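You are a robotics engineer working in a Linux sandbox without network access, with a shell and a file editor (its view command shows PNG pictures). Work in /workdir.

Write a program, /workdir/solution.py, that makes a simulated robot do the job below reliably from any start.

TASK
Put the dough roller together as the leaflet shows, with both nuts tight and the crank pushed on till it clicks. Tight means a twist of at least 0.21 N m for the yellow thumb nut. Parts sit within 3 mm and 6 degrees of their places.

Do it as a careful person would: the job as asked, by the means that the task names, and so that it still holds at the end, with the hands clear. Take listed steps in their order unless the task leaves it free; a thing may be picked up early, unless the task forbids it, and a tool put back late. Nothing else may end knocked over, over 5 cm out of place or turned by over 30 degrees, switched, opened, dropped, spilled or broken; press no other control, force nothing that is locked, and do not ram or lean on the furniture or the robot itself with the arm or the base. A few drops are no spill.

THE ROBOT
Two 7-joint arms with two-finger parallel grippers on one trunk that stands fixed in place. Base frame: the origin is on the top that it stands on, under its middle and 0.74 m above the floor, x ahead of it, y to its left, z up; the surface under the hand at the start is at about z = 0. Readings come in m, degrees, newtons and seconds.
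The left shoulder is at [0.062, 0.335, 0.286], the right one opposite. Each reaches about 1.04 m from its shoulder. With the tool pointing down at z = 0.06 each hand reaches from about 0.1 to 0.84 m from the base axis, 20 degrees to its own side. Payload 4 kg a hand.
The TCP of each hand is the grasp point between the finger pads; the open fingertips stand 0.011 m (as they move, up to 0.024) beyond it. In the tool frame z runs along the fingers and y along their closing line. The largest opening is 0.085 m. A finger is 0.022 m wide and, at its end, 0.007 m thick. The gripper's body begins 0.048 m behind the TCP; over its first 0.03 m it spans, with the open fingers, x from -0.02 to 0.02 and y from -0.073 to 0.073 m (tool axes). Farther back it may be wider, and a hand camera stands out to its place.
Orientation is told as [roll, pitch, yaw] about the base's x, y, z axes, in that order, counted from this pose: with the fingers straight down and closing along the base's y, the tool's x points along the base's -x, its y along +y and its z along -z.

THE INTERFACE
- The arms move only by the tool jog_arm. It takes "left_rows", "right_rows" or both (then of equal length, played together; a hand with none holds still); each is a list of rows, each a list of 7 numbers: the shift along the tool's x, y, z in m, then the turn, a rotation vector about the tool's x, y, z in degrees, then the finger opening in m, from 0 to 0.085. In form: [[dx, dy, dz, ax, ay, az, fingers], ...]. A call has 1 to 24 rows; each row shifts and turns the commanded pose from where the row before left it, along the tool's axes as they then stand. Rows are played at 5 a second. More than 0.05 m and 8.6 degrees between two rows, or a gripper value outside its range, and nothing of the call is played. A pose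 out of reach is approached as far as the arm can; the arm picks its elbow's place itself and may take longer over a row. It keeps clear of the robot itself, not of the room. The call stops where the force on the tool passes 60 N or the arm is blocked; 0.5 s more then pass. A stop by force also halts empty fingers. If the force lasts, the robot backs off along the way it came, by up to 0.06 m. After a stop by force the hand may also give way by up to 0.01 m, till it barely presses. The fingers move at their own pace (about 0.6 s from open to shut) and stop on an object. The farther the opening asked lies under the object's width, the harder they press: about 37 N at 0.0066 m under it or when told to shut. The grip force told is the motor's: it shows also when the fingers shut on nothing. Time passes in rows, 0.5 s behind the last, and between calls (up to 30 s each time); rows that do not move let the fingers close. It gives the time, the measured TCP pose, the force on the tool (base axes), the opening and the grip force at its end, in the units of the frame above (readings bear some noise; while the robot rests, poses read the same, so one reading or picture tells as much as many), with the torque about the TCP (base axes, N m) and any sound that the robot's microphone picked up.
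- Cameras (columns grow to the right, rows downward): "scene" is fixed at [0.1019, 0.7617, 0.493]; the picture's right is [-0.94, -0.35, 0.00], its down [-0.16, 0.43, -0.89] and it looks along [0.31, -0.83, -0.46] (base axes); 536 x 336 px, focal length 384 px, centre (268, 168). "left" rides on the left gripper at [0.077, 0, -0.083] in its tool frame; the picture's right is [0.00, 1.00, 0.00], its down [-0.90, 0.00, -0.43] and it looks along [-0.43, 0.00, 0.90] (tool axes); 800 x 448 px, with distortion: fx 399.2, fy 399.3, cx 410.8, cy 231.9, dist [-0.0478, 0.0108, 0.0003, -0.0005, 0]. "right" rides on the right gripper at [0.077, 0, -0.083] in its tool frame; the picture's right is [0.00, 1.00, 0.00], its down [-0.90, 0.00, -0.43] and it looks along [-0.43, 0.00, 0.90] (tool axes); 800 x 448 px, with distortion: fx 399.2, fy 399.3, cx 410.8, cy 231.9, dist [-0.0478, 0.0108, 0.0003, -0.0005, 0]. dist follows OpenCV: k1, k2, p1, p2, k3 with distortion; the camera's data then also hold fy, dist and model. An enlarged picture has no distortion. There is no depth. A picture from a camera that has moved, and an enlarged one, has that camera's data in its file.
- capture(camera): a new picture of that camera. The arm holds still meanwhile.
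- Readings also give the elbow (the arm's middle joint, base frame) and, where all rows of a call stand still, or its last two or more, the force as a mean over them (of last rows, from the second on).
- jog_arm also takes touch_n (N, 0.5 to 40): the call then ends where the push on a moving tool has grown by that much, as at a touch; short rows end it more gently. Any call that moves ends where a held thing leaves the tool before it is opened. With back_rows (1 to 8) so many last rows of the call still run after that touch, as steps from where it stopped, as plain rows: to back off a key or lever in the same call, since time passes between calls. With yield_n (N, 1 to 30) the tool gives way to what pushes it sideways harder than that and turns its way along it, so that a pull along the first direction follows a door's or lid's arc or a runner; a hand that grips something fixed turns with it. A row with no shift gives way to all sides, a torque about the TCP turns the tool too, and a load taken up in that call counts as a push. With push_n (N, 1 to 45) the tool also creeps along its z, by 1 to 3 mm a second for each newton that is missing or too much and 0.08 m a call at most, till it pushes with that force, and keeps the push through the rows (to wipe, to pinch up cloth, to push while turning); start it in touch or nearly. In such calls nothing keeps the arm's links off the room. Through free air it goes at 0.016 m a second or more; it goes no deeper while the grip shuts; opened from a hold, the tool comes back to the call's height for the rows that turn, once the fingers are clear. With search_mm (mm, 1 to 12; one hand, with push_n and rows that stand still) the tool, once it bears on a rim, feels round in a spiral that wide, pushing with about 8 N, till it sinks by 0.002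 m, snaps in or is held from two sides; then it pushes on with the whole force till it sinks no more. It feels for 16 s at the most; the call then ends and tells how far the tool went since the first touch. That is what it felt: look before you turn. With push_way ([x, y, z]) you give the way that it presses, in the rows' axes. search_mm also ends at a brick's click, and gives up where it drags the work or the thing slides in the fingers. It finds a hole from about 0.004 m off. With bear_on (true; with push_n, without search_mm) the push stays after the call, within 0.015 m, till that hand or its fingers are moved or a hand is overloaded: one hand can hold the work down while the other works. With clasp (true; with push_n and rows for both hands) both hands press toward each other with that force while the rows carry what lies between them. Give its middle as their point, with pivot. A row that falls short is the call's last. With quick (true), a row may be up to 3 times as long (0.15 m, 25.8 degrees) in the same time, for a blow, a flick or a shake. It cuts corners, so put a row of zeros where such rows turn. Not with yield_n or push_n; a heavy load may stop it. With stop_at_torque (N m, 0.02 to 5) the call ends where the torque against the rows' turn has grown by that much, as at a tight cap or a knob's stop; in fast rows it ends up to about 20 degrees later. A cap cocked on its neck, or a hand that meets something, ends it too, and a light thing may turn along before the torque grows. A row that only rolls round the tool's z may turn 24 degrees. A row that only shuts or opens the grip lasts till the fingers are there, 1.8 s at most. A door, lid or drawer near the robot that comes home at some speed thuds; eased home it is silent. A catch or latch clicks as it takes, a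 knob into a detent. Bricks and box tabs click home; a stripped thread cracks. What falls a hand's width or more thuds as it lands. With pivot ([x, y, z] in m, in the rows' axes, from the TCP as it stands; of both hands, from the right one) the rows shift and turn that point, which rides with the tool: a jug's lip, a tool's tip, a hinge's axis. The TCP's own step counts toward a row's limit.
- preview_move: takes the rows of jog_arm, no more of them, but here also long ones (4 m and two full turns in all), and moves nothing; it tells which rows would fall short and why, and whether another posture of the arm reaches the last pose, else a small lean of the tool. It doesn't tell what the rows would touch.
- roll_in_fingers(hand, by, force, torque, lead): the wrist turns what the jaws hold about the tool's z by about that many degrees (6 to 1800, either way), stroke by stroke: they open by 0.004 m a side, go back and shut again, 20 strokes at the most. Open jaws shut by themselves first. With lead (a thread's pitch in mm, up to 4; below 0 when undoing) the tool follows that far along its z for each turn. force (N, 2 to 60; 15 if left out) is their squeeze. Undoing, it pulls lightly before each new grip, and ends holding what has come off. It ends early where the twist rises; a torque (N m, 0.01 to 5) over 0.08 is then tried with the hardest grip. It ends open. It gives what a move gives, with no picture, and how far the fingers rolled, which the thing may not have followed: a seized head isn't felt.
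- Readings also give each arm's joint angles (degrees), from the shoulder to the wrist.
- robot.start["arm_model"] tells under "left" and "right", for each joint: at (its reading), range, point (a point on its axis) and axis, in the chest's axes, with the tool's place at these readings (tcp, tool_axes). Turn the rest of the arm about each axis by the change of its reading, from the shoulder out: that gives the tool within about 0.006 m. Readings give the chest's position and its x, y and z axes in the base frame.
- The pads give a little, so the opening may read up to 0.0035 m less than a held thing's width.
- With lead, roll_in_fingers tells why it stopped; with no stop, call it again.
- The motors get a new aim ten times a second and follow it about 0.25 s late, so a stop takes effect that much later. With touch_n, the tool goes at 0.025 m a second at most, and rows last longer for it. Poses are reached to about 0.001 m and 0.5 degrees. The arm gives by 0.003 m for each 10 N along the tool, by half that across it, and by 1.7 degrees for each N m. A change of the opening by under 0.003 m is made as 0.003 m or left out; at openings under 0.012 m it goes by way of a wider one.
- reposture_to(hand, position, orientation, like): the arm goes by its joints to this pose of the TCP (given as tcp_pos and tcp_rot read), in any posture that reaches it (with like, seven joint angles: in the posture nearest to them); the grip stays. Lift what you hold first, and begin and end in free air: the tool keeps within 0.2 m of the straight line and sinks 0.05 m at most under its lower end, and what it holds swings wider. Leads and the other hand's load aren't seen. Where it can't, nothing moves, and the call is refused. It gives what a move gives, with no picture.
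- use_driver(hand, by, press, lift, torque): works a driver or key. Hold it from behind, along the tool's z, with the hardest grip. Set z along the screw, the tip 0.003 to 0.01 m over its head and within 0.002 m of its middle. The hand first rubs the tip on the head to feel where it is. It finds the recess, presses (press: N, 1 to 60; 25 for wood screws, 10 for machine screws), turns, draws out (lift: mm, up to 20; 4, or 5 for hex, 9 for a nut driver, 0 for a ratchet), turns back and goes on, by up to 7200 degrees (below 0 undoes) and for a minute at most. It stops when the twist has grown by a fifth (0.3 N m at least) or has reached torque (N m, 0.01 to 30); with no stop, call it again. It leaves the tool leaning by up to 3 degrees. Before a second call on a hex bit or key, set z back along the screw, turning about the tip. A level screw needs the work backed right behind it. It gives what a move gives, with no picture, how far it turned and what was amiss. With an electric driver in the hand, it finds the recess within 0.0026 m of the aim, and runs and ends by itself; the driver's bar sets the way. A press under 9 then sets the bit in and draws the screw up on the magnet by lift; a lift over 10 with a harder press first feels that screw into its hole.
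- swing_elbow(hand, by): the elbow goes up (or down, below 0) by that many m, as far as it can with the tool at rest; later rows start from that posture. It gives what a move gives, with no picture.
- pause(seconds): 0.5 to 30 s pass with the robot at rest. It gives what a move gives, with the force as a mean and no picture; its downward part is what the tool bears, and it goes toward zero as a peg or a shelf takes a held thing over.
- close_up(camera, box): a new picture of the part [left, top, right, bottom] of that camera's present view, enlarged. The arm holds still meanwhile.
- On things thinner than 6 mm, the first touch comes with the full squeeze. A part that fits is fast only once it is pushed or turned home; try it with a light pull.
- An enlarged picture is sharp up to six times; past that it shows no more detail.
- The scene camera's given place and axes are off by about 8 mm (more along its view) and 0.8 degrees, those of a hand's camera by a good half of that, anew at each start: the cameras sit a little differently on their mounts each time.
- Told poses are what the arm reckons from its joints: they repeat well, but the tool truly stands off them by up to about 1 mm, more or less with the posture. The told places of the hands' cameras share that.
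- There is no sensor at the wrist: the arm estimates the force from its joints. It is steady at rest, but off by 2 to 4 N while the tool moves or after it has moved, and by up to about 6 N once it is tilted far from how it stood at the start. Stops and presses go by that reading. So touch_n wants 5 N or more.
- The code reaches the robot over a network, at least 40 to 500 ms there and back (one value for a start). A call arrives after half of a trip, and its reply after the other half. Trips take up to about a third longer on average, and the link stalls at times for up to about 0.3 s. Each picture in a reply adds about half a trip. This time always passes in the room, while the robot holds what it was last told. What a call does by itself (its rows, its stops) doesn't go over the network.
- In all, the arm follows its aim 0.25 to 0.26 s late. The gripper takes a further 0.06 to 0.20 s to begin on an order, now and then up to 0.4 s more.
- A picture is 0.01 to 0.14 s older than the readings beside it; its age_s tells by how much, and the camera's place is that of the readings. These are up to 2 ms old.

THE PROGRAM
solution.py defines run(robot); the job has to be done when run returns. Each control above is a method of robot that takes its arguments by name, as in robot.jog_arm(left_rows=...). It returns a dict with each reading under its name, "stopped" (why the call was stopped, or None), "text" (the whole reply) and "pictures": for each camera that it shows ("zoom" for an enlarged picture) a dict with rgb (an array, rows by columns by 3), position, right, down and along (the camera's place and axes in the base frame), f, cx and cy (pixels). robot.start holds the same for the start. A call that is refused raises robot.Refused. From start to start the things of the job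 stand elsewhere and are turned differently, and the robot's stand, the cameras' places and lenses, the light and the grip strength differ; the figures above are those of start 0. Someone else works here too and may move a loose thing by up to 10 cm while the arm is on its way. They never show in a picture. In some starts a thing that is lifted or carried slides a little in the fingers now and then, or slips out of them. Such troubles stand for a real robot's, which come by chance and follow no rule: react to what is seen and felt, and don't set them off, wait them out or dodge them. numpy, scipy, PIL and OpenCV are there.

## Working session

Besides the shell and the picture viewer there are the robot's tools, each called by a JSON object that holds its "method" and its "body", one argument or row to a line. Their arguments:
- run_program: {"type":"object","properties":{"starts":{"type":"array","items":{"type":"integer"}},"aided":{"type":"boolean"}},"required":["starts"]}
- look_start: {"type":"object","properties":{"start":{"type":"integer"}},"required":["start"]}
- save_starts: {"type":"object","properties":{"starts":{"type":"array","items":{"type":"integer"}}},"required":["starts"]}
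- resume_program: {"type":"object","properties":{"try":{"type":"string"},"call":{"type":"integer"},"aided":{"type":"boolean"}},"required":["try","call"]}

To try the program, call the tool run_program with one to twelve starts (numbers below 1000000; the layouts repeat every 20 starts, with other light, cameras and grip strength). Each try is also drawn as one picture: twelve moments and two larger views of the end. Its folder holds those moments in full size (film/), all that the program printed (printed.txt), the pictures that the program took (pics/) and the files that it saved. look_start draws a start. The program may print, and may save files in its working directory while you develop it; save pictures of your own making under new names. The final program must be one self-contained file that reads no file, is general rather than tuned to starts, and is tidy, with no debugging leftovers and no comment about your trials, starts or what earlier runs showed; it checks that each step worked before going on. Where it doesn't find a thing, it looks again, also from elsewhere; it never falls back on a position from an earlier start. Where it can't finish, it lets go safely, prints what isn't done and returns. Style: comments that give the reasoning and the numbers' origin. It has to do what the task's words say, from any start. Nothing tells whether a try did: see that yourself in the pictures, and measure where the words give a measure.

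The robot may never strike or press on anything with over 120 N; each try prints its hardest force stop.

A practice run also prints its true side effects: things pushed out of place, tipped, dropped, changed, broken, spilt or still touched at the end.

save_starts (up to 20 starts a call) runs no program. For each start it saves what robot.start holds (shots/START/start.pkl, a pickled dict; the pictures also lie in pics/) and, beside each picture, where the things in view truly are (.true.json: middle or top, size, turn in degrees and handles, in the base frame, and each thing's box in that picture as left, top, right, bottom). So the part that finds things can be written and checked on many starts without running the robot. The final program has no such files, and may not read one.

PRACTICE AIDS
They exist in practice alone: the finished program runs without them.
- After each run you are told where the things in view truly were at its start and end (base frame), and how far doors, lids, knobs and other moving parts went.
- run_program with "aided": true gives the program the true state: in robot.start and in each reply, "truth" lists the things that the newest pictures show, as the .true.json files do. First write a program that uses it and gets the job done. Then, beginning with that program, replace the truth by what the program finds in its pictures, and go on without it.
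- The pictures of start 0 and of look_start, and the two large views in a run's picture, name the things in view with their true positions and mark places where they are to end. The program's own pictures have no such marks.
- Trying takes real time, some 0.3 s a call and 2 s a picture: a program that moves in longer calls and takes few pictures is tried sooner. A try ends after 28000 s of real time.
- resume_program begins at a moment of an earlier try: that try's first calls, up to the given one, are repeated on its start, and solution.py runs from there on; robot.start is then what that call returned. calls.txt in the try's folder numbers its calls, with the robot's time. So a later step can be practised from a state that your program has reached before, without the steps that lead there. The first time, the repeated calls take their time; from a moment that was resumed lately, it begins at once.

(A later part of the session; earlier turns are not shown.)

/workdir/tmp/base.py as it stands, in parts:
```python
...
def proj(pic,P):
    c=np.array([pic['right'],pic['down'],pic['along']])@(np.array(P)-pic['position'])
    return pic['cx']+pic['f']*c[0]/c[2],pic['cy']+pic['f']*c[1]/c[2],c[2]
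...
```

View /workdir/tmp/a.png

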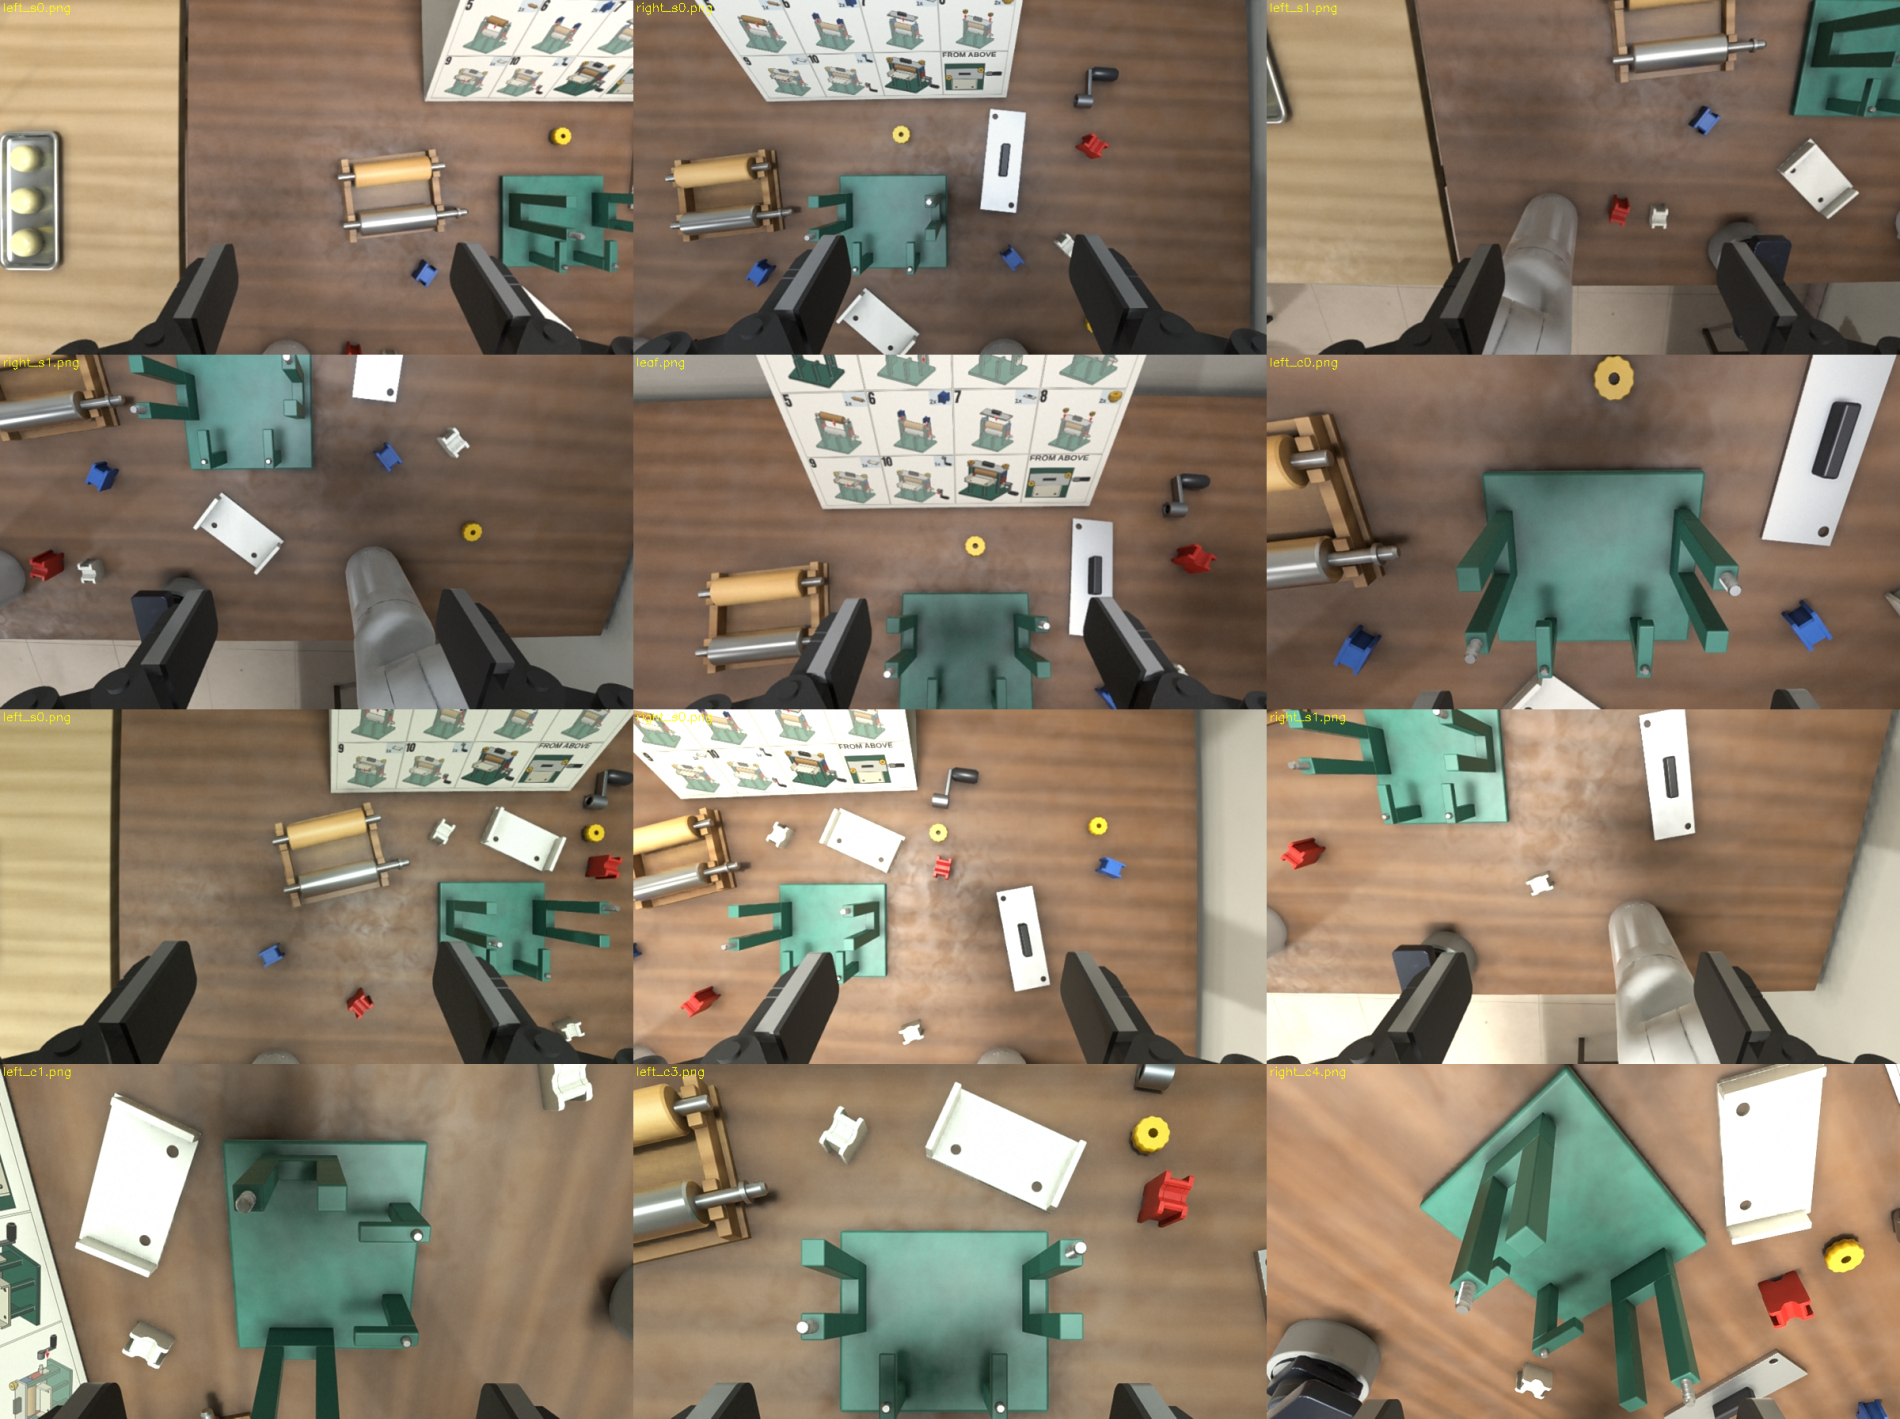

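```bash
mkdir -p /workdir/src; cd /workdir; cat > src/a_geom.py <<'E'
import itertools

import cv2
import numpy as np
from scipy.spatial import ConvexHull
from scipy.spatial.transform import Rotation

MM = 0.001


# ---------------------------------------------------------------- poses
# A pose is a 4 x 4 matrix from a thing's own axes to the base frame, in metres.

def shift(x=0.0, y=0.0, z=0.0):
    pose = np.eye(4)
    pose[:3, 3] = x, y, z
    return pose


def turn(x=0.0, y=0.0, z=0.0):
    """Turn by a rotation vector given in degrees."""
    pose = np.eye(4)
    pose[:3, :3] = cv2.Rodrigues(np.radians([x, y, z]).astype(float))[0]
    return pose


def inv(pose):
    back = np.eye(4)
    back[:3, :3] = pose[:3, :3].T
    back[:3, 3] = -pose[:3, :3].T @ pose[:3, 3]
    return back


def apply(pose, points):
    return np.asarray(points) @ pose[:3, :3].T + pose[:3, 3]


def rotvec(pose):
    """Rotation vector of a pose, in degrees."""
    return Rotation.from_matrix(pose[:3, :3]).as_rotvec(degrees=True)


def nudged(pose, step):
    """The pose shifted by step[:3] (m) and turned about its own origin by step[3:] (rad), in its parent's axes."""
    out = pose.copy()
    out[:3, :3] = cv2.Rodrigues(np.asarray(step[3:], float))[0] @ pose[:3, :3]
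    out[:3, 3] += step[:3]
    return out


def heading(pose):
    """Direction of the pose's x axis on the table, in degrees."""
    return np.degrees(np.arctan2(pose[1, 0], pose[0, 0]))


def angle_between(a, b):
    return np.degrees(np.arctan2(np.linalg.norm(np.cross(a, b)), np.dot(a, b)))


def wrap(degrees, period=360.0):
    return (degrees + period / 2) % period - period / 2


# ---------------------------------------------------------------- shapes

class Solid:
    """A convex piece: the hull of some corners, grown by a rounding radius."""

    def __init__(self, corners_mm, rounding_mm=0.0, shade=''):
        self.corners = np.asarray(corners_mm, float) * MM
        self.rounding = rounding_mm * MM
        self.shade = shade
        self.planes = np.unique(np.round(ConvexHull(self.corners).equations, 7), axis=0)
        self.planes[:, 3] -= self.rounding


def box(xs, ys, zs, rounding=0.0, shade=''):
    spans = [(min(span) + rounding, max(span) - rounding) for span in (xs, ys, zs)]
    return Solid(list(itertools.product(*spans)), rounding, shade)


def slab(outline_xz, ys, rounding=0.0, shade=''):
    """A convex outline in the x-z plane, drawn out along y."""
    return Solid([(x, y, z) for x, z in outline_xz for y in ys], rounding, shade)


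def circle(axis, centre, radius, sides=24):
    angles = np.arange(sides) * 2 * np.pi / sides
    points = np.tile(np.asarray(centre, float), (sides, 1))
    points[:, (axis + 1) % 3] += radius * np.cos(angles)
    points[:, (axis + 2) % 3] += radius * np.sin(angles)
    return points


def lathe(axis, centre, profile, shade=''):
    """A convex round piece; profile lists (place along the axis, radius)."""
    # The 24 flats lie on average 0.6 % inside their corners.
    rings = [circle(axis, np.add(centre, np.eye(3)[axis] * at), radius * 1.006) for at, radius in profile]
    return Solid(np.vstack(rings), 0.0, shade)


class Shape:
    """A rigid thing: convex pieces, and the rims of holes as (axis, side it opens to, centre, radius)."""

    def __init__(self, solids, holes=()):
        self.solids = solids
        self.holes = [(np.eye(3)[axis] * side, np.array(centre) * MM, circle(axis, centre, radius) * MM)
                      for axis, side, centre, radius in holes]
        self.planes = np.vstack([solid.planes for solid in solids])
        self.first_plane = np.cumsum([0] + [len(solid.planes) for solid in solids[:-1]])
        self.corners = np.vstack([solid.corners for solid in solids])
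        pad = max(solid.rounding for solid in solids)
        self.middle = (self.corners.min(0) + self.corners.max(0)) / 2
        self.radius = np.linalg.norm(self.corners - self.middle, axis=1).max() + pad

    def ray_depths(self, pose, rays):
        """For rays from the origin of the frame that pose leads to: the factor at which each meets the shape."""
        back = inv(pose)
        slope = (rays @ back[:3, :3].T) @ self.planes[:, :3].T
        height = self.planes[:, :3] @ back[:3, 3] + self.planes[:, 3]
        at = -height / np.where(np.abs(slope) < 1e-12, 1e-12, slope)
        enter = np.maximum.reduceat(np.where(slope < 0, at, -np.inf), self.first_plane, axis=1)
        leave = np.minimum.reduceat(np.where(slope >= 0, at, np.inf), self.first_plane, axis=1)
        return np.where((enter < leave) & (leave > 0), enter, np.inf).min(1)

    def distances(self, pose, points):
        """A lower bound of each point's distance from the shape; below zero inside."""
        heights = apply(inv(pose), points) @ self.planes[:, :3].T + self.planes[:, 3]
        return np.maximum.reduceat(heights, self.first_plane, axis=1).min(1)
E
cat > src/c_view.py <<'E'


# ---------------------------------------------------------------- fitting outlines to pictures

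class View:
    """One picture, freed of distortion, with the camera's pose and what may hide things in it."""

    def __init__(self, picture, mount_error=None):
        self.f, self.centre = picture['f'], np.array([picture['cx'], picture['cy']])
        rgb = np.ascontiguousarray(picture['rgb'])
        if picture.get('dist') is not None:
            lens = np.array([[self.f, 0, self.centre[0]], [0, picture['fy'], self.centre[1]], [0, 0, 1]])
            ideal = lens.copy()
            ideal[1, 1] = self.f
            maps = cv2.initUndistortRectifyMap(lens, np.asarray(picture['dist'], float), None, ideal,
                                               rgb.shape[1::-1], cv2.CV_32FC1)
            rgb = cv2.remap(rgb, *maps, cv2.INTER_CUBIC, borderMode=cv2.BORDER_REPLICATE)
        # The told centre counts from the picture's corner, array indices from the first pixel's middle.
        self.centre = self.centre - 0.5
        self.rgb = cv2.GaussianBlur(rgb.astype(np.float32), (0, 0), 0.7)
        self.size = np.array(rgb.shape[1::-1])
        self.told = np.eye(4)
        axes = np.array([picture['right'], picture['down'], picture['along']]).T
        self.told[:3, :3] = Rotation.from_matrix(axes).as_matrix()
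        self.told[:3, 3] = picture['position']
        self.pose = self.told if mount_error is None else self.told @ mount_error
        self.screens = []

    def pixels(self, in_camera):
        return in_camera[..., :2] / np.maximum(in_camera[..., 2:], 1e-3) * self.f + self.centre

    def project(self, points):
        return self.pixels(apply(inv(self.pose), points))

    def rays(self, pixels):
        pixels = np.asarray(pixels, float)
        return np.concatenate([(pixels - self.centre) / self.f, np.ones(pixels.shape[:-1] + (1,))], axis=-1)

    def on_level(self, pixels, z):
        """Where the pixels' rays meet the level z."""
        rays = self.rays(pixels) @ self.pose[:3, :3].T
        return self.pose[:3, 3] + rays * (z - self.pose[2, 3]) / np.minimum(rays[..., 2:], -1e-3)

    def inside(self, pixels, margin=0):
        return np.all((pixels >= margin) & (pixels <= self.size - 1 - margin), axis=-1)

    def sample(self, image, pixels):
        pixels = pixels.astype(np.float32)
        return cv2.remap(image, pixels[..., 0], pixels[..., 1], cv2.INTER_LINEAR, borderMode=cv2.BORDER_REPLICATE)

    def paint(self, bodies, shade=None):
        """Mask of the pixels that the (shape, pose) pairs cover."""
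        mask = np.zeros(self.size[::-1], np.uint8)
        for shape, pose in bodies:
            for solid in shape.solids:
                corners = apply(inv(self.pose) @ pose, solid.corners)
                corners = corners[corners[:, 2] > 0.01]
                if len(corners) > 2 and shade in (None, solid.shade):
                    hull = cv2.convexHull(np.clip(self.pixels(corners) * 4, -1e5, 1e5).round().astype(np.int32))
                    cv2.fillConvexPoly(mask, hull, 1, shift=2)
        return mask


def outline(view, shape, pose, count=300):
    """Points of the shape's visible contours (in its own axes) and their outward normals in the picture."""
    to_camera = inv(view.pose) @ pose
    loops = []
    for solid in shape.solids:
        corners = apply(to_camera, solid.corners)
        if corners[:, 2].min() > 0.005:
            order = cv2.convexHull(view.pixels(corners).astype(np.float32), returnPoints=False)[:, 0]
            loops.append((corners[order], solid.rounding, 1))
    for facing, centre, rim in shape.holes:
        sight = apply(to_camera, centre)
        if to_camera[:3, :3] @ facing @ sight < -0.3 * np.linalg.norm(sight):
            loops.append((apply(to_camera, rim), 0.0, -1))
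    if not loops:
        return np.zeros((0, 3)), np.zeros((0, 2))
    lengths = [np.linalg.norm(np.roll(view.pixels(loop), -1, 0) - view.pixels(loop), axis=1) for loop, _, _ in loops]
    spacing = np.clip(sum(length.sum() for length in lengths) / count, 1.5, 10.0)
    points, normals, rims = [], [], []
    for (loop, rounding, sense), length in zip(loops, lengths):
        ends = np.cumsum(length)
        at = np.arange(spacing / 2, ends[-1], spacing / 2 if sense < 0 else spacing)
        side = np.searchsorted(ends, at)
        start, end = loop[side], np.roll(loop, -1, 0)[side]
        part = (1 - (ends[side] - at) / length[side])[:, None]
        part = part * start[:, 2:] / (part * start[:, 2:] + (1 - part) * end[:, 2:])
        away = np.cross(start, end)
        away *= (-sense * np.sign(away @ loop.mean(0)) / np.linalg.norm(away, axis=1))[:, None]
        points.append(start + part * (end - start) + away * rounding)
        normals.append(away[:, :2] / np.linalg.norm(away[:, :2], axis=1)[:, None])
        rims.append(np.full(len(at), sense < 0))
    points, normals, rims = np.vstack(points), np.vstack(normals), np.concatenate(rims)
    keep = view.inside(view.pixels(points), 4)
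    points, normals, rims = points[keep], normals[keep], rims[keep]
    if len(points):
        # A contour counts where the eye passes just outside it and meets nothing for 6 mm more: that leaves out
        # hidden stretches and the seams between pieces. A hole's rim only must not be covered.
        pixels, depth = view.pixels(points), points[:, 2]
        beyond = shape.ray_depths(to_camera, view.rays(pixels + normals * (0.25 * MM * view.f / depth)[:, None])) - depth
        keep = np.where(rims, beyond > -2 * MM, beyond > 6 * MM)
        for other, place in view.screens:
            other_pose = inv(view.pose) @ place
            centre = apply(other_pose, other.middle)
            sights = points / np.linalg.norm(points, axis=1)[:, None]
            near = np.flatnonzero(keep & (np.linalg.norm(np.cross(sights, centre), axis=1) < other.radius + 0.005))
            for offset in (-2, 2) if len(near) else ():
                rays = view.rays(pixels[near] + offset * normals[near])
                keep[near] &= other.ray_depths(other_pose, rays) > depth[near] + 1 * MM
        points, normals = points[keep], normals[keep]
    return apply(inv(to_camera), points), normals


def edge_peaks(view, pixels, normals, reach):
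    """The three clearest colour steps across each contour point: (offsets in pixels, clearness 0..1)."""
    offsets = np.arange(-np.ceil(reach) - 2, np.ceil(reach) + 2.1, 0.5)
    line = pixels[:, None] + offsets[None, :, None] * normals[:, None]
    along = normals[:, None, ::-1] * [1, -1]
    colours = sum(view.sample(view.rgb, line + k * along) for k in (-1.2, 0, 1.2)) / 3
    # Against the local brightness a shadow's edge is weak and a dark part's edge is still strong.
    colours = np.log(colours + 40)
    step = colours[:, 4:] - colours[:, :-4]
    grey = step.mean(2)
    strength = np.sqrt(grey ** 2 + 4 * ((step - grey[..., None]) ** 2).mean(2))
    # The place of the step is taken from the plain colours: the logarithm would pull it to the dark side.
    plain = np.linalg.norm(np.exp(colours[:, 4:]) - np.exp(colours[:, :-4]), axis=2)
    left, mid, right = plain[:, :-2], plain[:, 1:-1], plain[:, 2:]
    peak = (mid > left) & (mid >= right)
    place = offsets[3:-3] + 0.25 * (right - left) / np.maximum(2 * mid - left - right, 1e-6)
    strength = np.where(peak, strength[:, 1:-1], 0)
    best = np.argsort(-strength, axis=1)[:, :3]
    strength = np.take_along_axis(strength, best, 1)
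    return np.take_along_axis(place, best, 1), strength ** 2 / (strength ** 2 + 0.1 ** 2)


class Match:
    """A shape's contour points in one view, with the picture's edges near them."""

    def __init__(self, view, shape, pose, reach, count=300):
        self.view = view
        self.points, self.normals = outline(view, shape, pose, count)
        self.places = self.clearness = np.zeros((0, 3))
        if len(self.points):
            pixels = view.project(apply(pose, self.points))
            offsets, self.clearness = edge_peaks(view, pixels, self.normals, reach)
            self.places = np.where(self.clearness > 0, offsets, 1e3) + (pixels * self.normals).sum(1)[:, None]

    def misfit(self, pose, scale):
        """Each point's distance (px) to its likeliest edge, and how much that edge is believed."""
        gaps = self.places - (self.view.project(apply(pose, self.points)) * self.normals).sum(1)[:, None]
        belief = self.clearness / (1 + (gaps / scale) ** 2) ** 2
        best = belief.argmax(1)[:, None]
        return np.take_along_axis(gaps, best, 1)[:, 0], np.take_along_axis(belief, best, 1)[:, 0]

    def gradient(self, pose):
        """Change of each point's place along its normal (px) with a nudge of the pose."""
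        points = apply(pose, self.points)
        local = apply(inv(self.view.pose), points)
        pull = np.column_stack([self.normals, -(self.normals * local[:, :2]).sum(1) / local[:, 2]])
        pull = (pull * (self.view.f / local[:, 2:])) @ self.view.pose[:3, :3].T
        return np.hstack([pull, np.cross(points - pose[:3, 3], pull)])


def fit(views, shape, pose, slack, reach_mm, count=300):
    """Slide the shape till its contours lie on the pictures' edges.

    slack holds how far the pose is expected to be off, as a 6 x n matrix whose columns are nudges of one standard
    deviation; reach_mm is how far edges are first looked for. Returns the pose and the share of the contour (0..1)
    that lies on a clear edge."""
    start, weights = pose, np.zeros(slack.shape[1])
    per_mm = [view.f * MM / max(apply(inv(view.pose) @ pose, shape.middle)[2], 0.03) for view in views]
    reaches = [reach_mm]
    while reaches[-1] * max(per_mm) > 3:
        reaches.append(reaches[-1] / 2)
    for reach in reaches + reaches[-1:]:
        spans = [max(reach * k, 2.5) for k in per_mm]
        matches = [Match(view, shape, pose, span, count) for view, span in zip(views, spans)]
        if sum(len(match.points) for match in matches) < 12:
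            return pose, 0.0
        for narrowing in (0.7, 0.5, 0.35, 0.35):
            normal, pull = np.eye(len(weights)), -weights
            for match, span in zip(matches, spans):
                gaps, belief = match.misfit(pose, span * narrowing)
                rows = match.gradient(pose) @ slack
                # Neighbouring points err together, so each counts as if it were as uncertain as the search is wide.
                weighted = rows * (belief / (0.6 * span) ** 2)[:, None]
                normal, pull = normal + weighted.T @ rows, pull + weighted.T @ gaps
            weights = weights + np.linalg.solve(normal, pull)
            pose = nudged(start, slack @ weights)
    belief = np.concatenate([match.misfit(pose, max(1.5, 0.5 * k))[1] for match, k in zip(matches, per_mm)])
    return pose, float(belief.mean())


def spread(xy_mm=0.0, z_mm=0.0, tilt=0.0, yaw=0.0):
    """Slack for fit: level shift, height, tilt and turn about the vertical (degrees)."""
    return np.diag([xy_mm * MM, xy_mm * MM, z_mm * MM, *np.radians([tilt, tilt, yaw])])
E
cat > tmp/dev.py <<'E'
import sys,glob,pickle,json,os
exec(open('/workdir/src/a_geom.py').read());exec(open('/workdir/src/c_view.py').read())
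np.set_printoptions(precision=3,suppress=True,linewidth=200)
def loadpic(f): return list(pickle.load(open(f,'rb'))['pictures'].values())[0]
def draw(v,bodies,scale=1,crop=None,col=(255,0,255)):
    im=np.clip(v.rgb,0,255).astype(np.uint8)[:,:,::-1]
    P=[]
    for sh,T in bodies:
        p,n=outline(v,sh,T,600)
        if len(p):P.append(v.project(apply(T,p)))
    P=np.vstack(P) if P else np.zeros((0,2))
    o=np.zeros(2)
    if crop and len(P):
        c=(P.min(0)+P.max(0))/2;r=(P.max(0)-P.min(0)).max()*.65;scale=crop/2/r;o=c-r
        im=cv2.warpAffine(im,np.array([[scale,0,-o[0]*scale],[0,scale,-o[1]*scale]]),(crop,crop),flags=cv2.INTER_CUBIC)
    else: im=cv2.warpAffine(im,np.array([[scale,0,0],[0,scale,0.]]),(int(im.shape[1]*scale),int(im.shape[0]*scale)))
    for q in (P-o)*scale: cv2.circle(im,(int(q[0]*8),int(q[1]*8)),7,col,-1,cv2.LINE_AA,3)
    return im
def sheet(ims,c,out='/workdir/tmp/a.png'):
    H=max(i.shape[0] for i in ims);W=max(i.shape[1] for i in ims)
    o=[np.pad(i,((0,H-i.shape[0]),(0,W-i.shape[1]),(0,0))) for i in ims]
    while len(o)%c:o.append(np.zeros((H,W,3),np.uint8))
    m=np.vstack([np.hstack(o[i:i+c]) for i in range(0,len(o),c)])
    if m.shape[1]>1900: m=cv2.resize(m,None,fx=1900/m.shape[1],fy=1900/m.shape[1],interpolation=cv2.INTER_AREA)
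    cv2.imwrite(out,m)
def dimfit(make,dims,groups,free,reaches=(6,4,3,2.5,2.5),camslack=None,verbose=True):
    """groups: list of [views,pose,slack]; each group has own pose. dims dict; free names"""
    dims=dict(dims)
    for reach in reaches:
        sh=make(**dims);shs={k:make(**{**dims,k:dims[k]+.1}) for k in free}
        n=len(free)+6*len(groups);N=np.zeros((n,n));b=np.zeros(n);N[:len(free),:len(free)]=np.eye(len(free))/4
        q=[]
        for gi,g in enumerate(groups):
            views,T,sl=g;o=len(free)+6*gi;N[o:o+6,o:o+6]+=np.eye(6)
            for v in views:
                m=Match(v,sh,T,reach,600)
                if not len(m.points):continue
                gap,bel=m.misfit(T,reach*.4);px=v.project(apply(T,m.points));q.append(m.misfit(T,1.5)[1].mean())
                J=np.zeros((len(px),n));J[:,o:o+6]=m.gradient(T)@sl
                from scipy.spatial import cKDTree
                for j,k in enumerate(free):
                    p2,n2=outline(v,shs[k],T,600);px2=v.project(apply(T,p2))
                    d,i=cKDTree(np.c_[px2,n2*200]).query(np.c_[px,m.normals*200])
                    dd=((px2[i]-px)*m.normals).sum(1)/.1;lim=v.f*MM/apply(inv(v.pose)@T,m.points)[:,2]*1.5
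                    J[:,j]=np.where((d<12)&(np.abs(dd)<lim),dd,0)
                N+=(J*bel[:,None]).T@J;b+=(J*bel[:,None]).T@gap
        x=np.linalg.solve(N,b)
        for j,k in enumerate(free):dims[k]+=x[j]
        for gi,g in enumerate(groups):g[1]=nudged(g[1],g[2]@x[len(free)+6*gi:len(free)+6*gi+6])
    sd=np.sqrt(np.diag(np.linalg.inv(N)))
    if verbose:print({k:(round(float(dims[k]),2),round(float(sd[j]),2)) for j,k in enumerate(free)},'q',np.round(q,2))
    return dims
E
cat > tmp/t1.py <<'E'
from dev import *
def frame(bh=10,xs=22,gap=13.5,out=29.5,yi=65,yo=79,top=148,sill=40,sr=4,st=168,tr=3,tc=2,bx0=-72,bx1=-60,bx2=-22,byi=34,byo=46,bt=80,bb=72,px=-65,py=40,pr=3.5,pt=88,ptr=2.3,pc=3,r=1,br=1.5):
    S=[box((-80,80),(-92,92),(0,bh),br)]
    for s in(1,-1):
        ys=(s*yi,s*yo)
        S+=[box((xs-out,xs+out),ys,(bh-2,sill),r)]
        for e in(1,-1):S+=[box((xs+e*gap,xs+e*out),ys,(sill-2,top),r)]
        S+=[lathe(2,(xs-s*(gap+out)/2,s*(yi+yo)/2,0),[(top,sr),(st-tc,sr),(st,tr)])]
        S+=[box((bx0,bx1),(s*byi,s*byo),(bh-2,bt),r),box((bx0,bx2),(s*byi,s*byo),(bb,bt),r),lathe(2,(px,s*py,0),[(bt,pr),(pt-pc,pr),(pt,ptr)])]
    return Shape(S)
if __name__=='__main__':
    V=[View(loadpic(f)) for f in sorted(glob.glob('runs/006_start2[01]/*_c[0-4].pkl')) if 'start20' in f or f[-5]!='4']
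    G=[]
    sh=frame()
    for i,v in enumerate(V):
        T,q=fit([v],sh,shift(.315,-.04 if i<10 else -.14,0),spread(10,5,1,1),12);G.append([[v],T,spread(10,5,1,1)])
    sheet([draw(g[0][0],[(sh,g[1])]) for g in G[:4]+G[8:10]],2)
E
python3 tmp/t1.py
```

```text
(no output)
```

View /workdir/tmp/a.png

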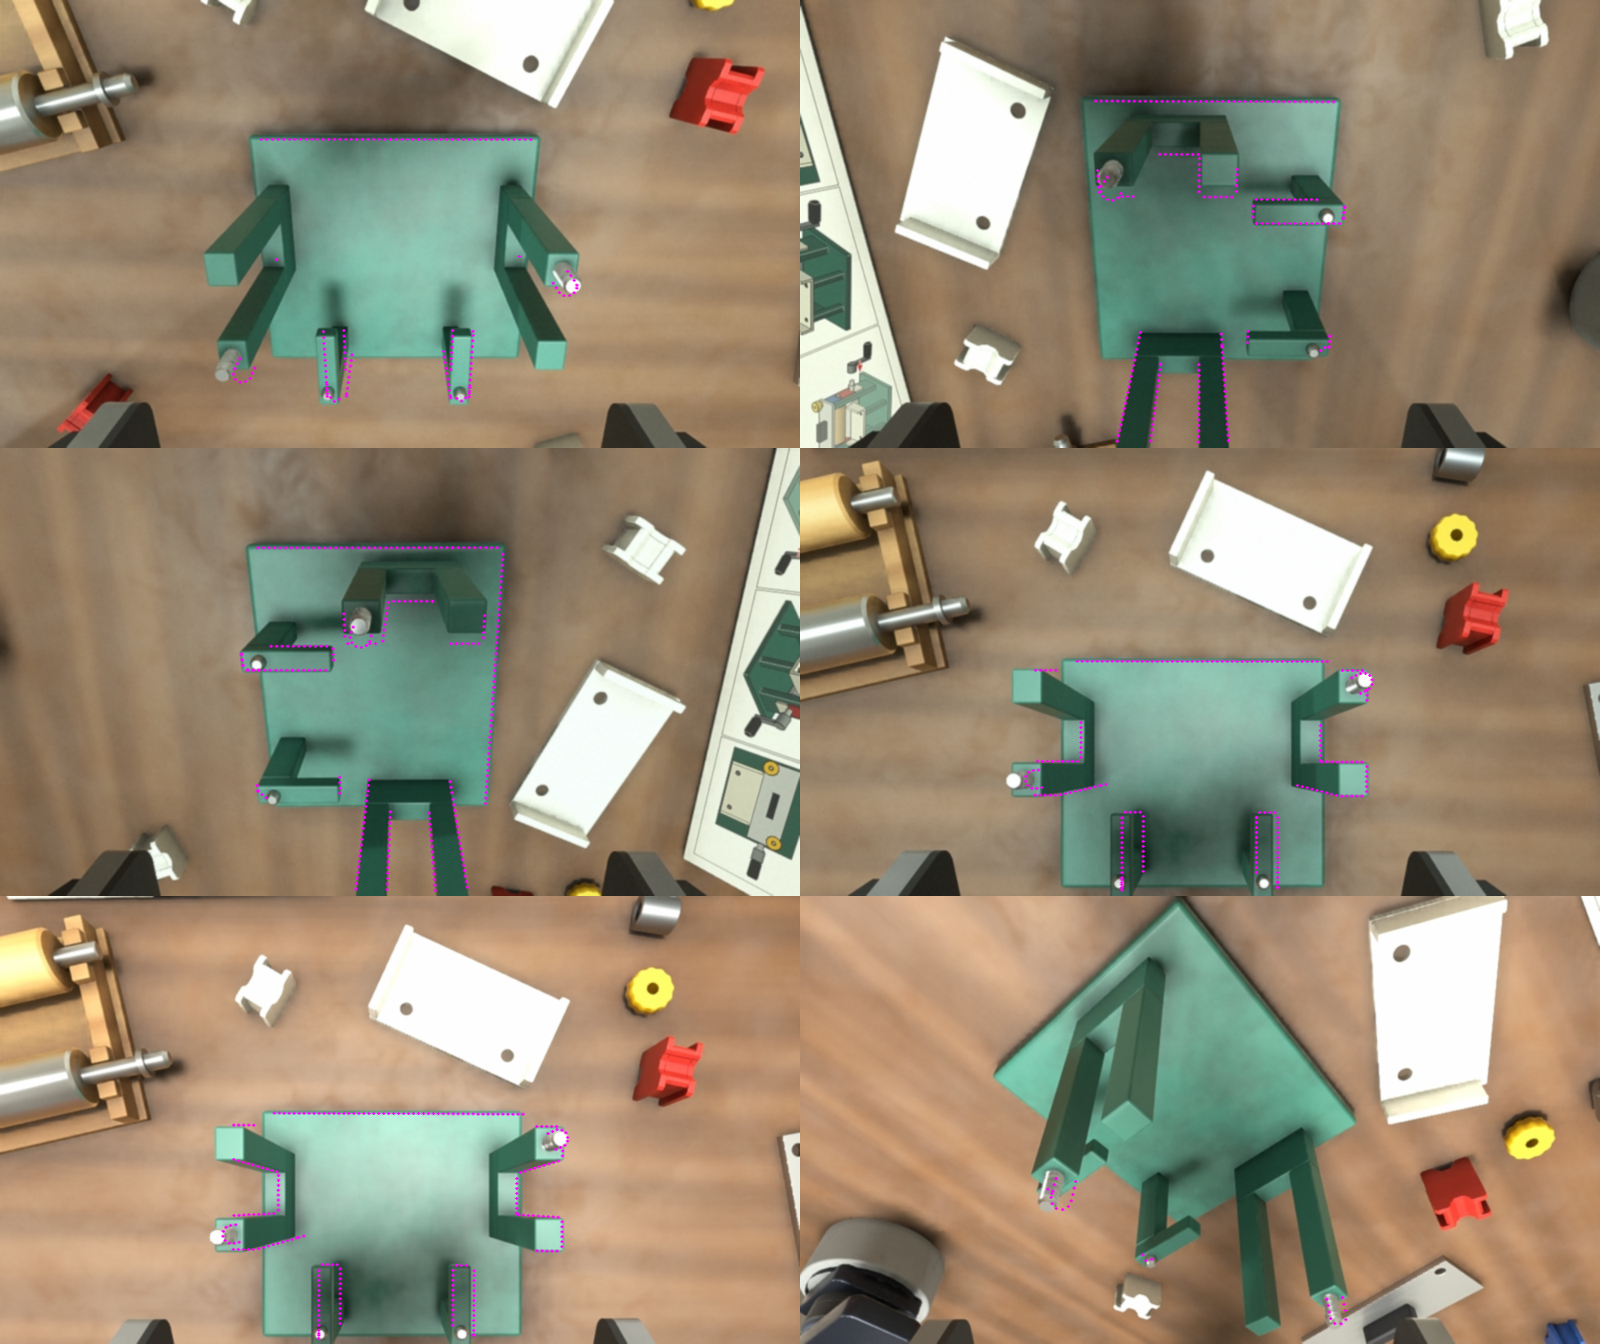

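```bash
cd /workdir; python3 - <<'E'
s=open('src/a_geom.py').read()
s=s.replace("""        self.planes = np.unique(np.round(ConvexHull(self.corners).equations, 7), axis=0)
        self.planes[:, 3] -= self.rounding
""","""        normals = np.unique(np.round(ConvexHull(self.corners).equations[:, :3], 6) + 0.0, axis=0)
        if rounding_mm:
            bevels = np.array([a + b for a, b in itertools.combinations(normals, 2) if abs(a @ b) < 0.5])
            normals = np.vstack([normals, bevels / np.linalg.norm(bevels, axis=1)[:, None]])
        self.planes = np.column_stack([normals, -(self.corners @ normals.T).max(0) - self.rounding])
""")
open('src/a_geom.py','w').write(s)
E
cat >> tmp/t1.py <<'E'
    import inspect
    d={k:p.default for k,p in inspect.signature(frame).parameters.items()};d.update(yi=68,yo=82,py=42,byi=36,byo=48)
    sh=frame(**d)
    for i,g in enumerate(G): g[1],q=fit(g[0],sh,shift(.315,-.04 if i<10 else -.14,0),spread(10,5,1,1),10)
    free=[k for k in d if k not in('br',)]
    d=dimfit(frame,d,G,free,(8,6,4,3,2.5,2.5));sh=frame(**d)
    pickle.dump(d,open('tmp/fd.pkl','wb'))
    sheet([draw(g[0][0],[(sh,g[1])]) for g in G[:4]+G[8:10]],2)
    for g in G:print(g[1][:3,3]*1000,rotvec(g[1]))
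E
python3 tmp/t1.py
```

```text
{'bh': (5.44, 0.44), 'xs': (20.4, 0.06), 'gap': (13.8, 0.04), 'out': (29.6, 0.04), 'yi': (68.62, 0.09), 'yo': (82.55, 0.09), 'top': (141.59, 0.39), 'sill': (40.9, 0.38), 'sr': (4.01, 0.05), 'st': (160.7, 0.64), 'tr': (2.41, 0.32), 'tc': (3.57, 0.59), 'bx0': (-70.7, 0.1), 'bx1': (-57.07, 0.27), 'bx2': (-22.66, 0.1), 'byi': (35.23, 0.07), 'byo': (46.55, 0.06), 'bt': (80.18, 0.38), 'bb': (68.18, 0.4), 'px': (-65.04, 0.59), 'py': (41.74, 0.34), 'pr': (1.27, 1.41), 'pt': (86.74, 1.1), 'ptr': (1.15, 0.46), 'pc': (1.71, 1.99), 'r': (1.0, 0.15)} q [0.69 0.63 0.62 0.7  0.61 0.71 0.65 0.61 0.68 0.66 0.64 0.61 0.65 0.61 0.66 0.67 0.63 0.69]
[320.849 -35.248  11.93 ] [-0.013  0.042 -0.039]
[318.489 -43.415   8.5  ] [ 0.618  0.402 -0.068]
[311.131 -35.573   9.035] [-0.671 -0.224 -0.256]
[318.196 -35.446  11.412] [-0.326  0.642  0.015]
[321.206 -41.056   8.726] [ 0.216  0.351 -0.27 ]
[315.396 -33.636   8.055] [ 0.316 -0.438  0.066]
[319.527 -38.027   7.21 ] [-0.102 -0.165  0.06 ]
[311.158 -40.11    5.107] [-0.21  -0.255 -0.088]
[314.177 -34.02    5.572] [-0.107  0.198  0.212]
[310.534 -36.413   7.48 ] [0.212 0.187 0.11 ]
[ 310.166 -149.046    2.377] [-0.164 -0.111  0.437]
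[ 306.301 -135.997    3.098] [-0.182  0.062  0.483]
[ 324.008 -145.041    3.093] [ 0.071 -0.225  0.441]
[ 313.398 -149.196    0.859] [ 0.061 -0.02   0.396]
[ 314.051 -140.477    4.916] [0.164 0.063 0.06 ]
[ 314.496 -140.492    5.219] [ 0.02  -0.24   0.108]
[ 313.668 -140.428    5.61 ] [0.026 0.19  0.07 ]
[ 315.073 -139.517    2.564] [0.626 0.58  0.19 ]
```

View /workdir/tmp/a.png

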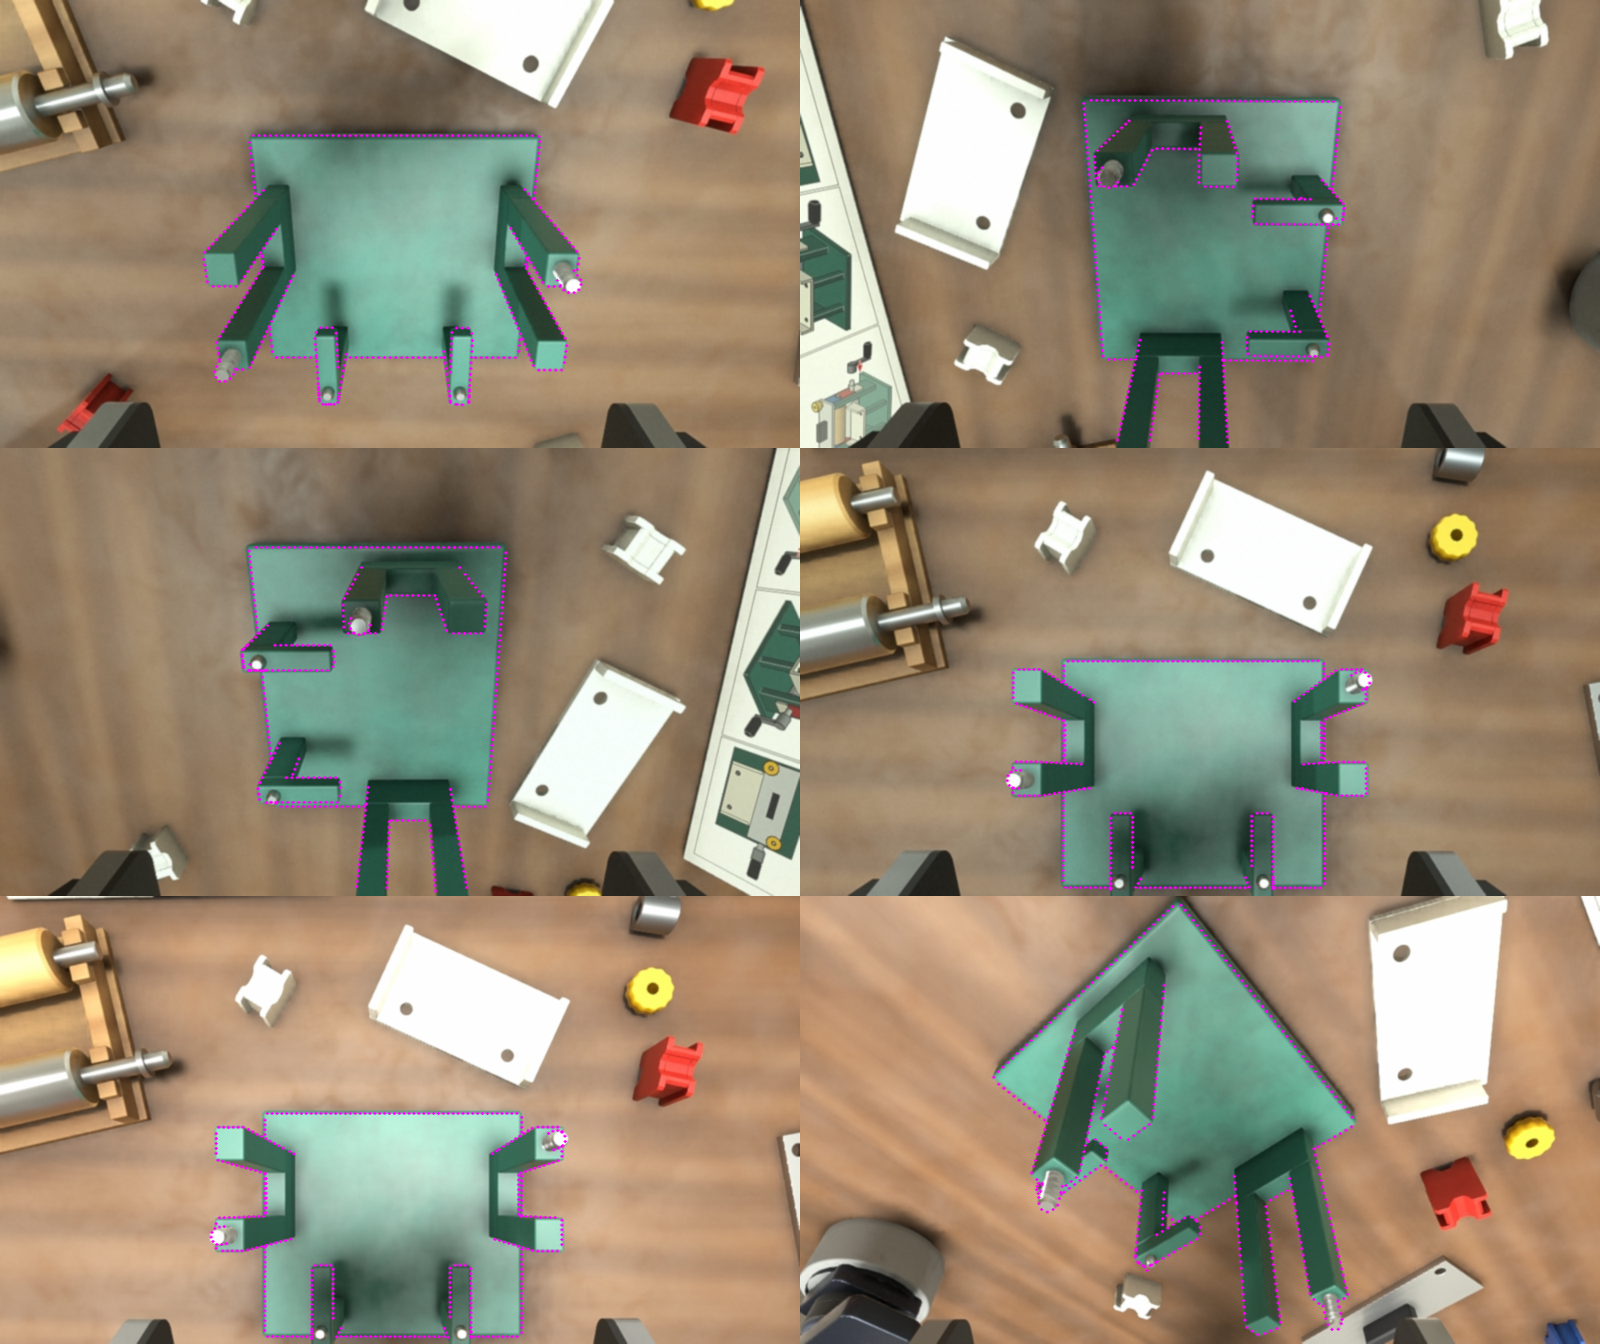

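```bash
cd /workdir; cat > tmp/t2.py <<'E'
from dev import *
from t1 import frame
d=pickle.load(open('tmp/fd.pkl','rb'))
d.update(bh=10,top=146,st=168,sill=45,bt=85,bb=73,pt=93,pr=3.5,ptr=2.3,pc=3,xs=20,yi=69,yo=83,gap=14,out=30,tr=3,tc=2,px=-65,py=41)
sh=frame(**d);G=[]
for n in('top','fr','le','le2'):
    V=[View(loadpic(f'runs/004_start0/f_{n}{k}.pkl')) for k in ('',0,1,2,3,4) if os.path.exists(f'runs/004_start0/f_{n}{k}.pkl') and not(n=='le' and k==2)]
    if n=='le2':V=V[:]
    T,q=fit(V[:1],sh,shift(.315,-.04,0),spread(10,5,1,1),10);T,q=fit(V,sh,T,spread(10,5,1,1),2);G.append([V,T,spread(10,5,1,1)])
free=[k for k in d if k not in('br',)]
d=dimfit(frame,d,G,free,(16,12,8,6,4,4,3));sh=frame(**d)
for V,T,_ in G:
    T1,q=fit(V[:1],sh,T,spread(1,0,0,0),1.);T2,q=fit(V[1:],sh,T,spread(1,0,0,0),.5)
    print(T[:3,3]*1000,rotvec(T),'full-zoom px',V[0].project(T1[:3,3])-V[0].project(T2[:3,3]))
sheet([draw(G[i][0][j],[(sh,G[i][1])]) for i,j in[(0,1),(1,2),(2,1),(2,3),(3,3),(3,1)]],2)
E
python3 tmp/t2.py
```

```text
{'bh': (9.66, 0.24), 'xs': (19.47, 0.04), 'gap': (13.71, 0.01), 'out': (29.85, 0.02), 'yi': (68.87, 0.04), 'yo': (83.01, 0.04), 'top': (146.74, 0.24), 'sill': (45.21, 0.23), 'sr': (4.03, 0.02), 'st': (164.94, 0.29), 'tr': (3.32, 0.09), 'tc': (2.68, 0.27), 'bx0': (-71.7, 0.06), 'bx1': (-55.2, 0.07), 'bx2': (-23.13, 0.06), 'byi': (34.55, 0.03), 'byo': (46.35, 0.03), 'bt': (85.85, 0.23), 'bb': (73.71, 0.23), 'px': (-62.14, 0.24), 'py': (40.32, 0.13), 'pr': (5.03, 0.51), 'pt': (93.43, 0.73), 'ptr': (1.43, 0.49), 'pc': (6.88, 1.14), 'r': (1.17, 0.07)} q [0.52 0.61 0.43 0.44 0.63 0.5  0.57 0.66 0.78 0.4  0.63 0.65 0.6  0.71 0.71 0.52 0.67 0.56 0.65 0.77 0.53 0.42 0.69]
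[313.515 -38.718  -3.388] [ 0.549  0.207 -0.209] full-zoom px [-0.495 -0.02 ]
[316.704 -39.339  -1.716] [0.363 0.517 0.013] full-zoom px [-0.181 -0.322]
[317.483 -44.972  -0.735] [ 0.248 -0.429  0.189] full-zoom px [0.015 0.165]
[318.494 -41.656  -1.508] [ 0.474  0.004 -0.007] full-zoom px [-0.454 -0.254]
```

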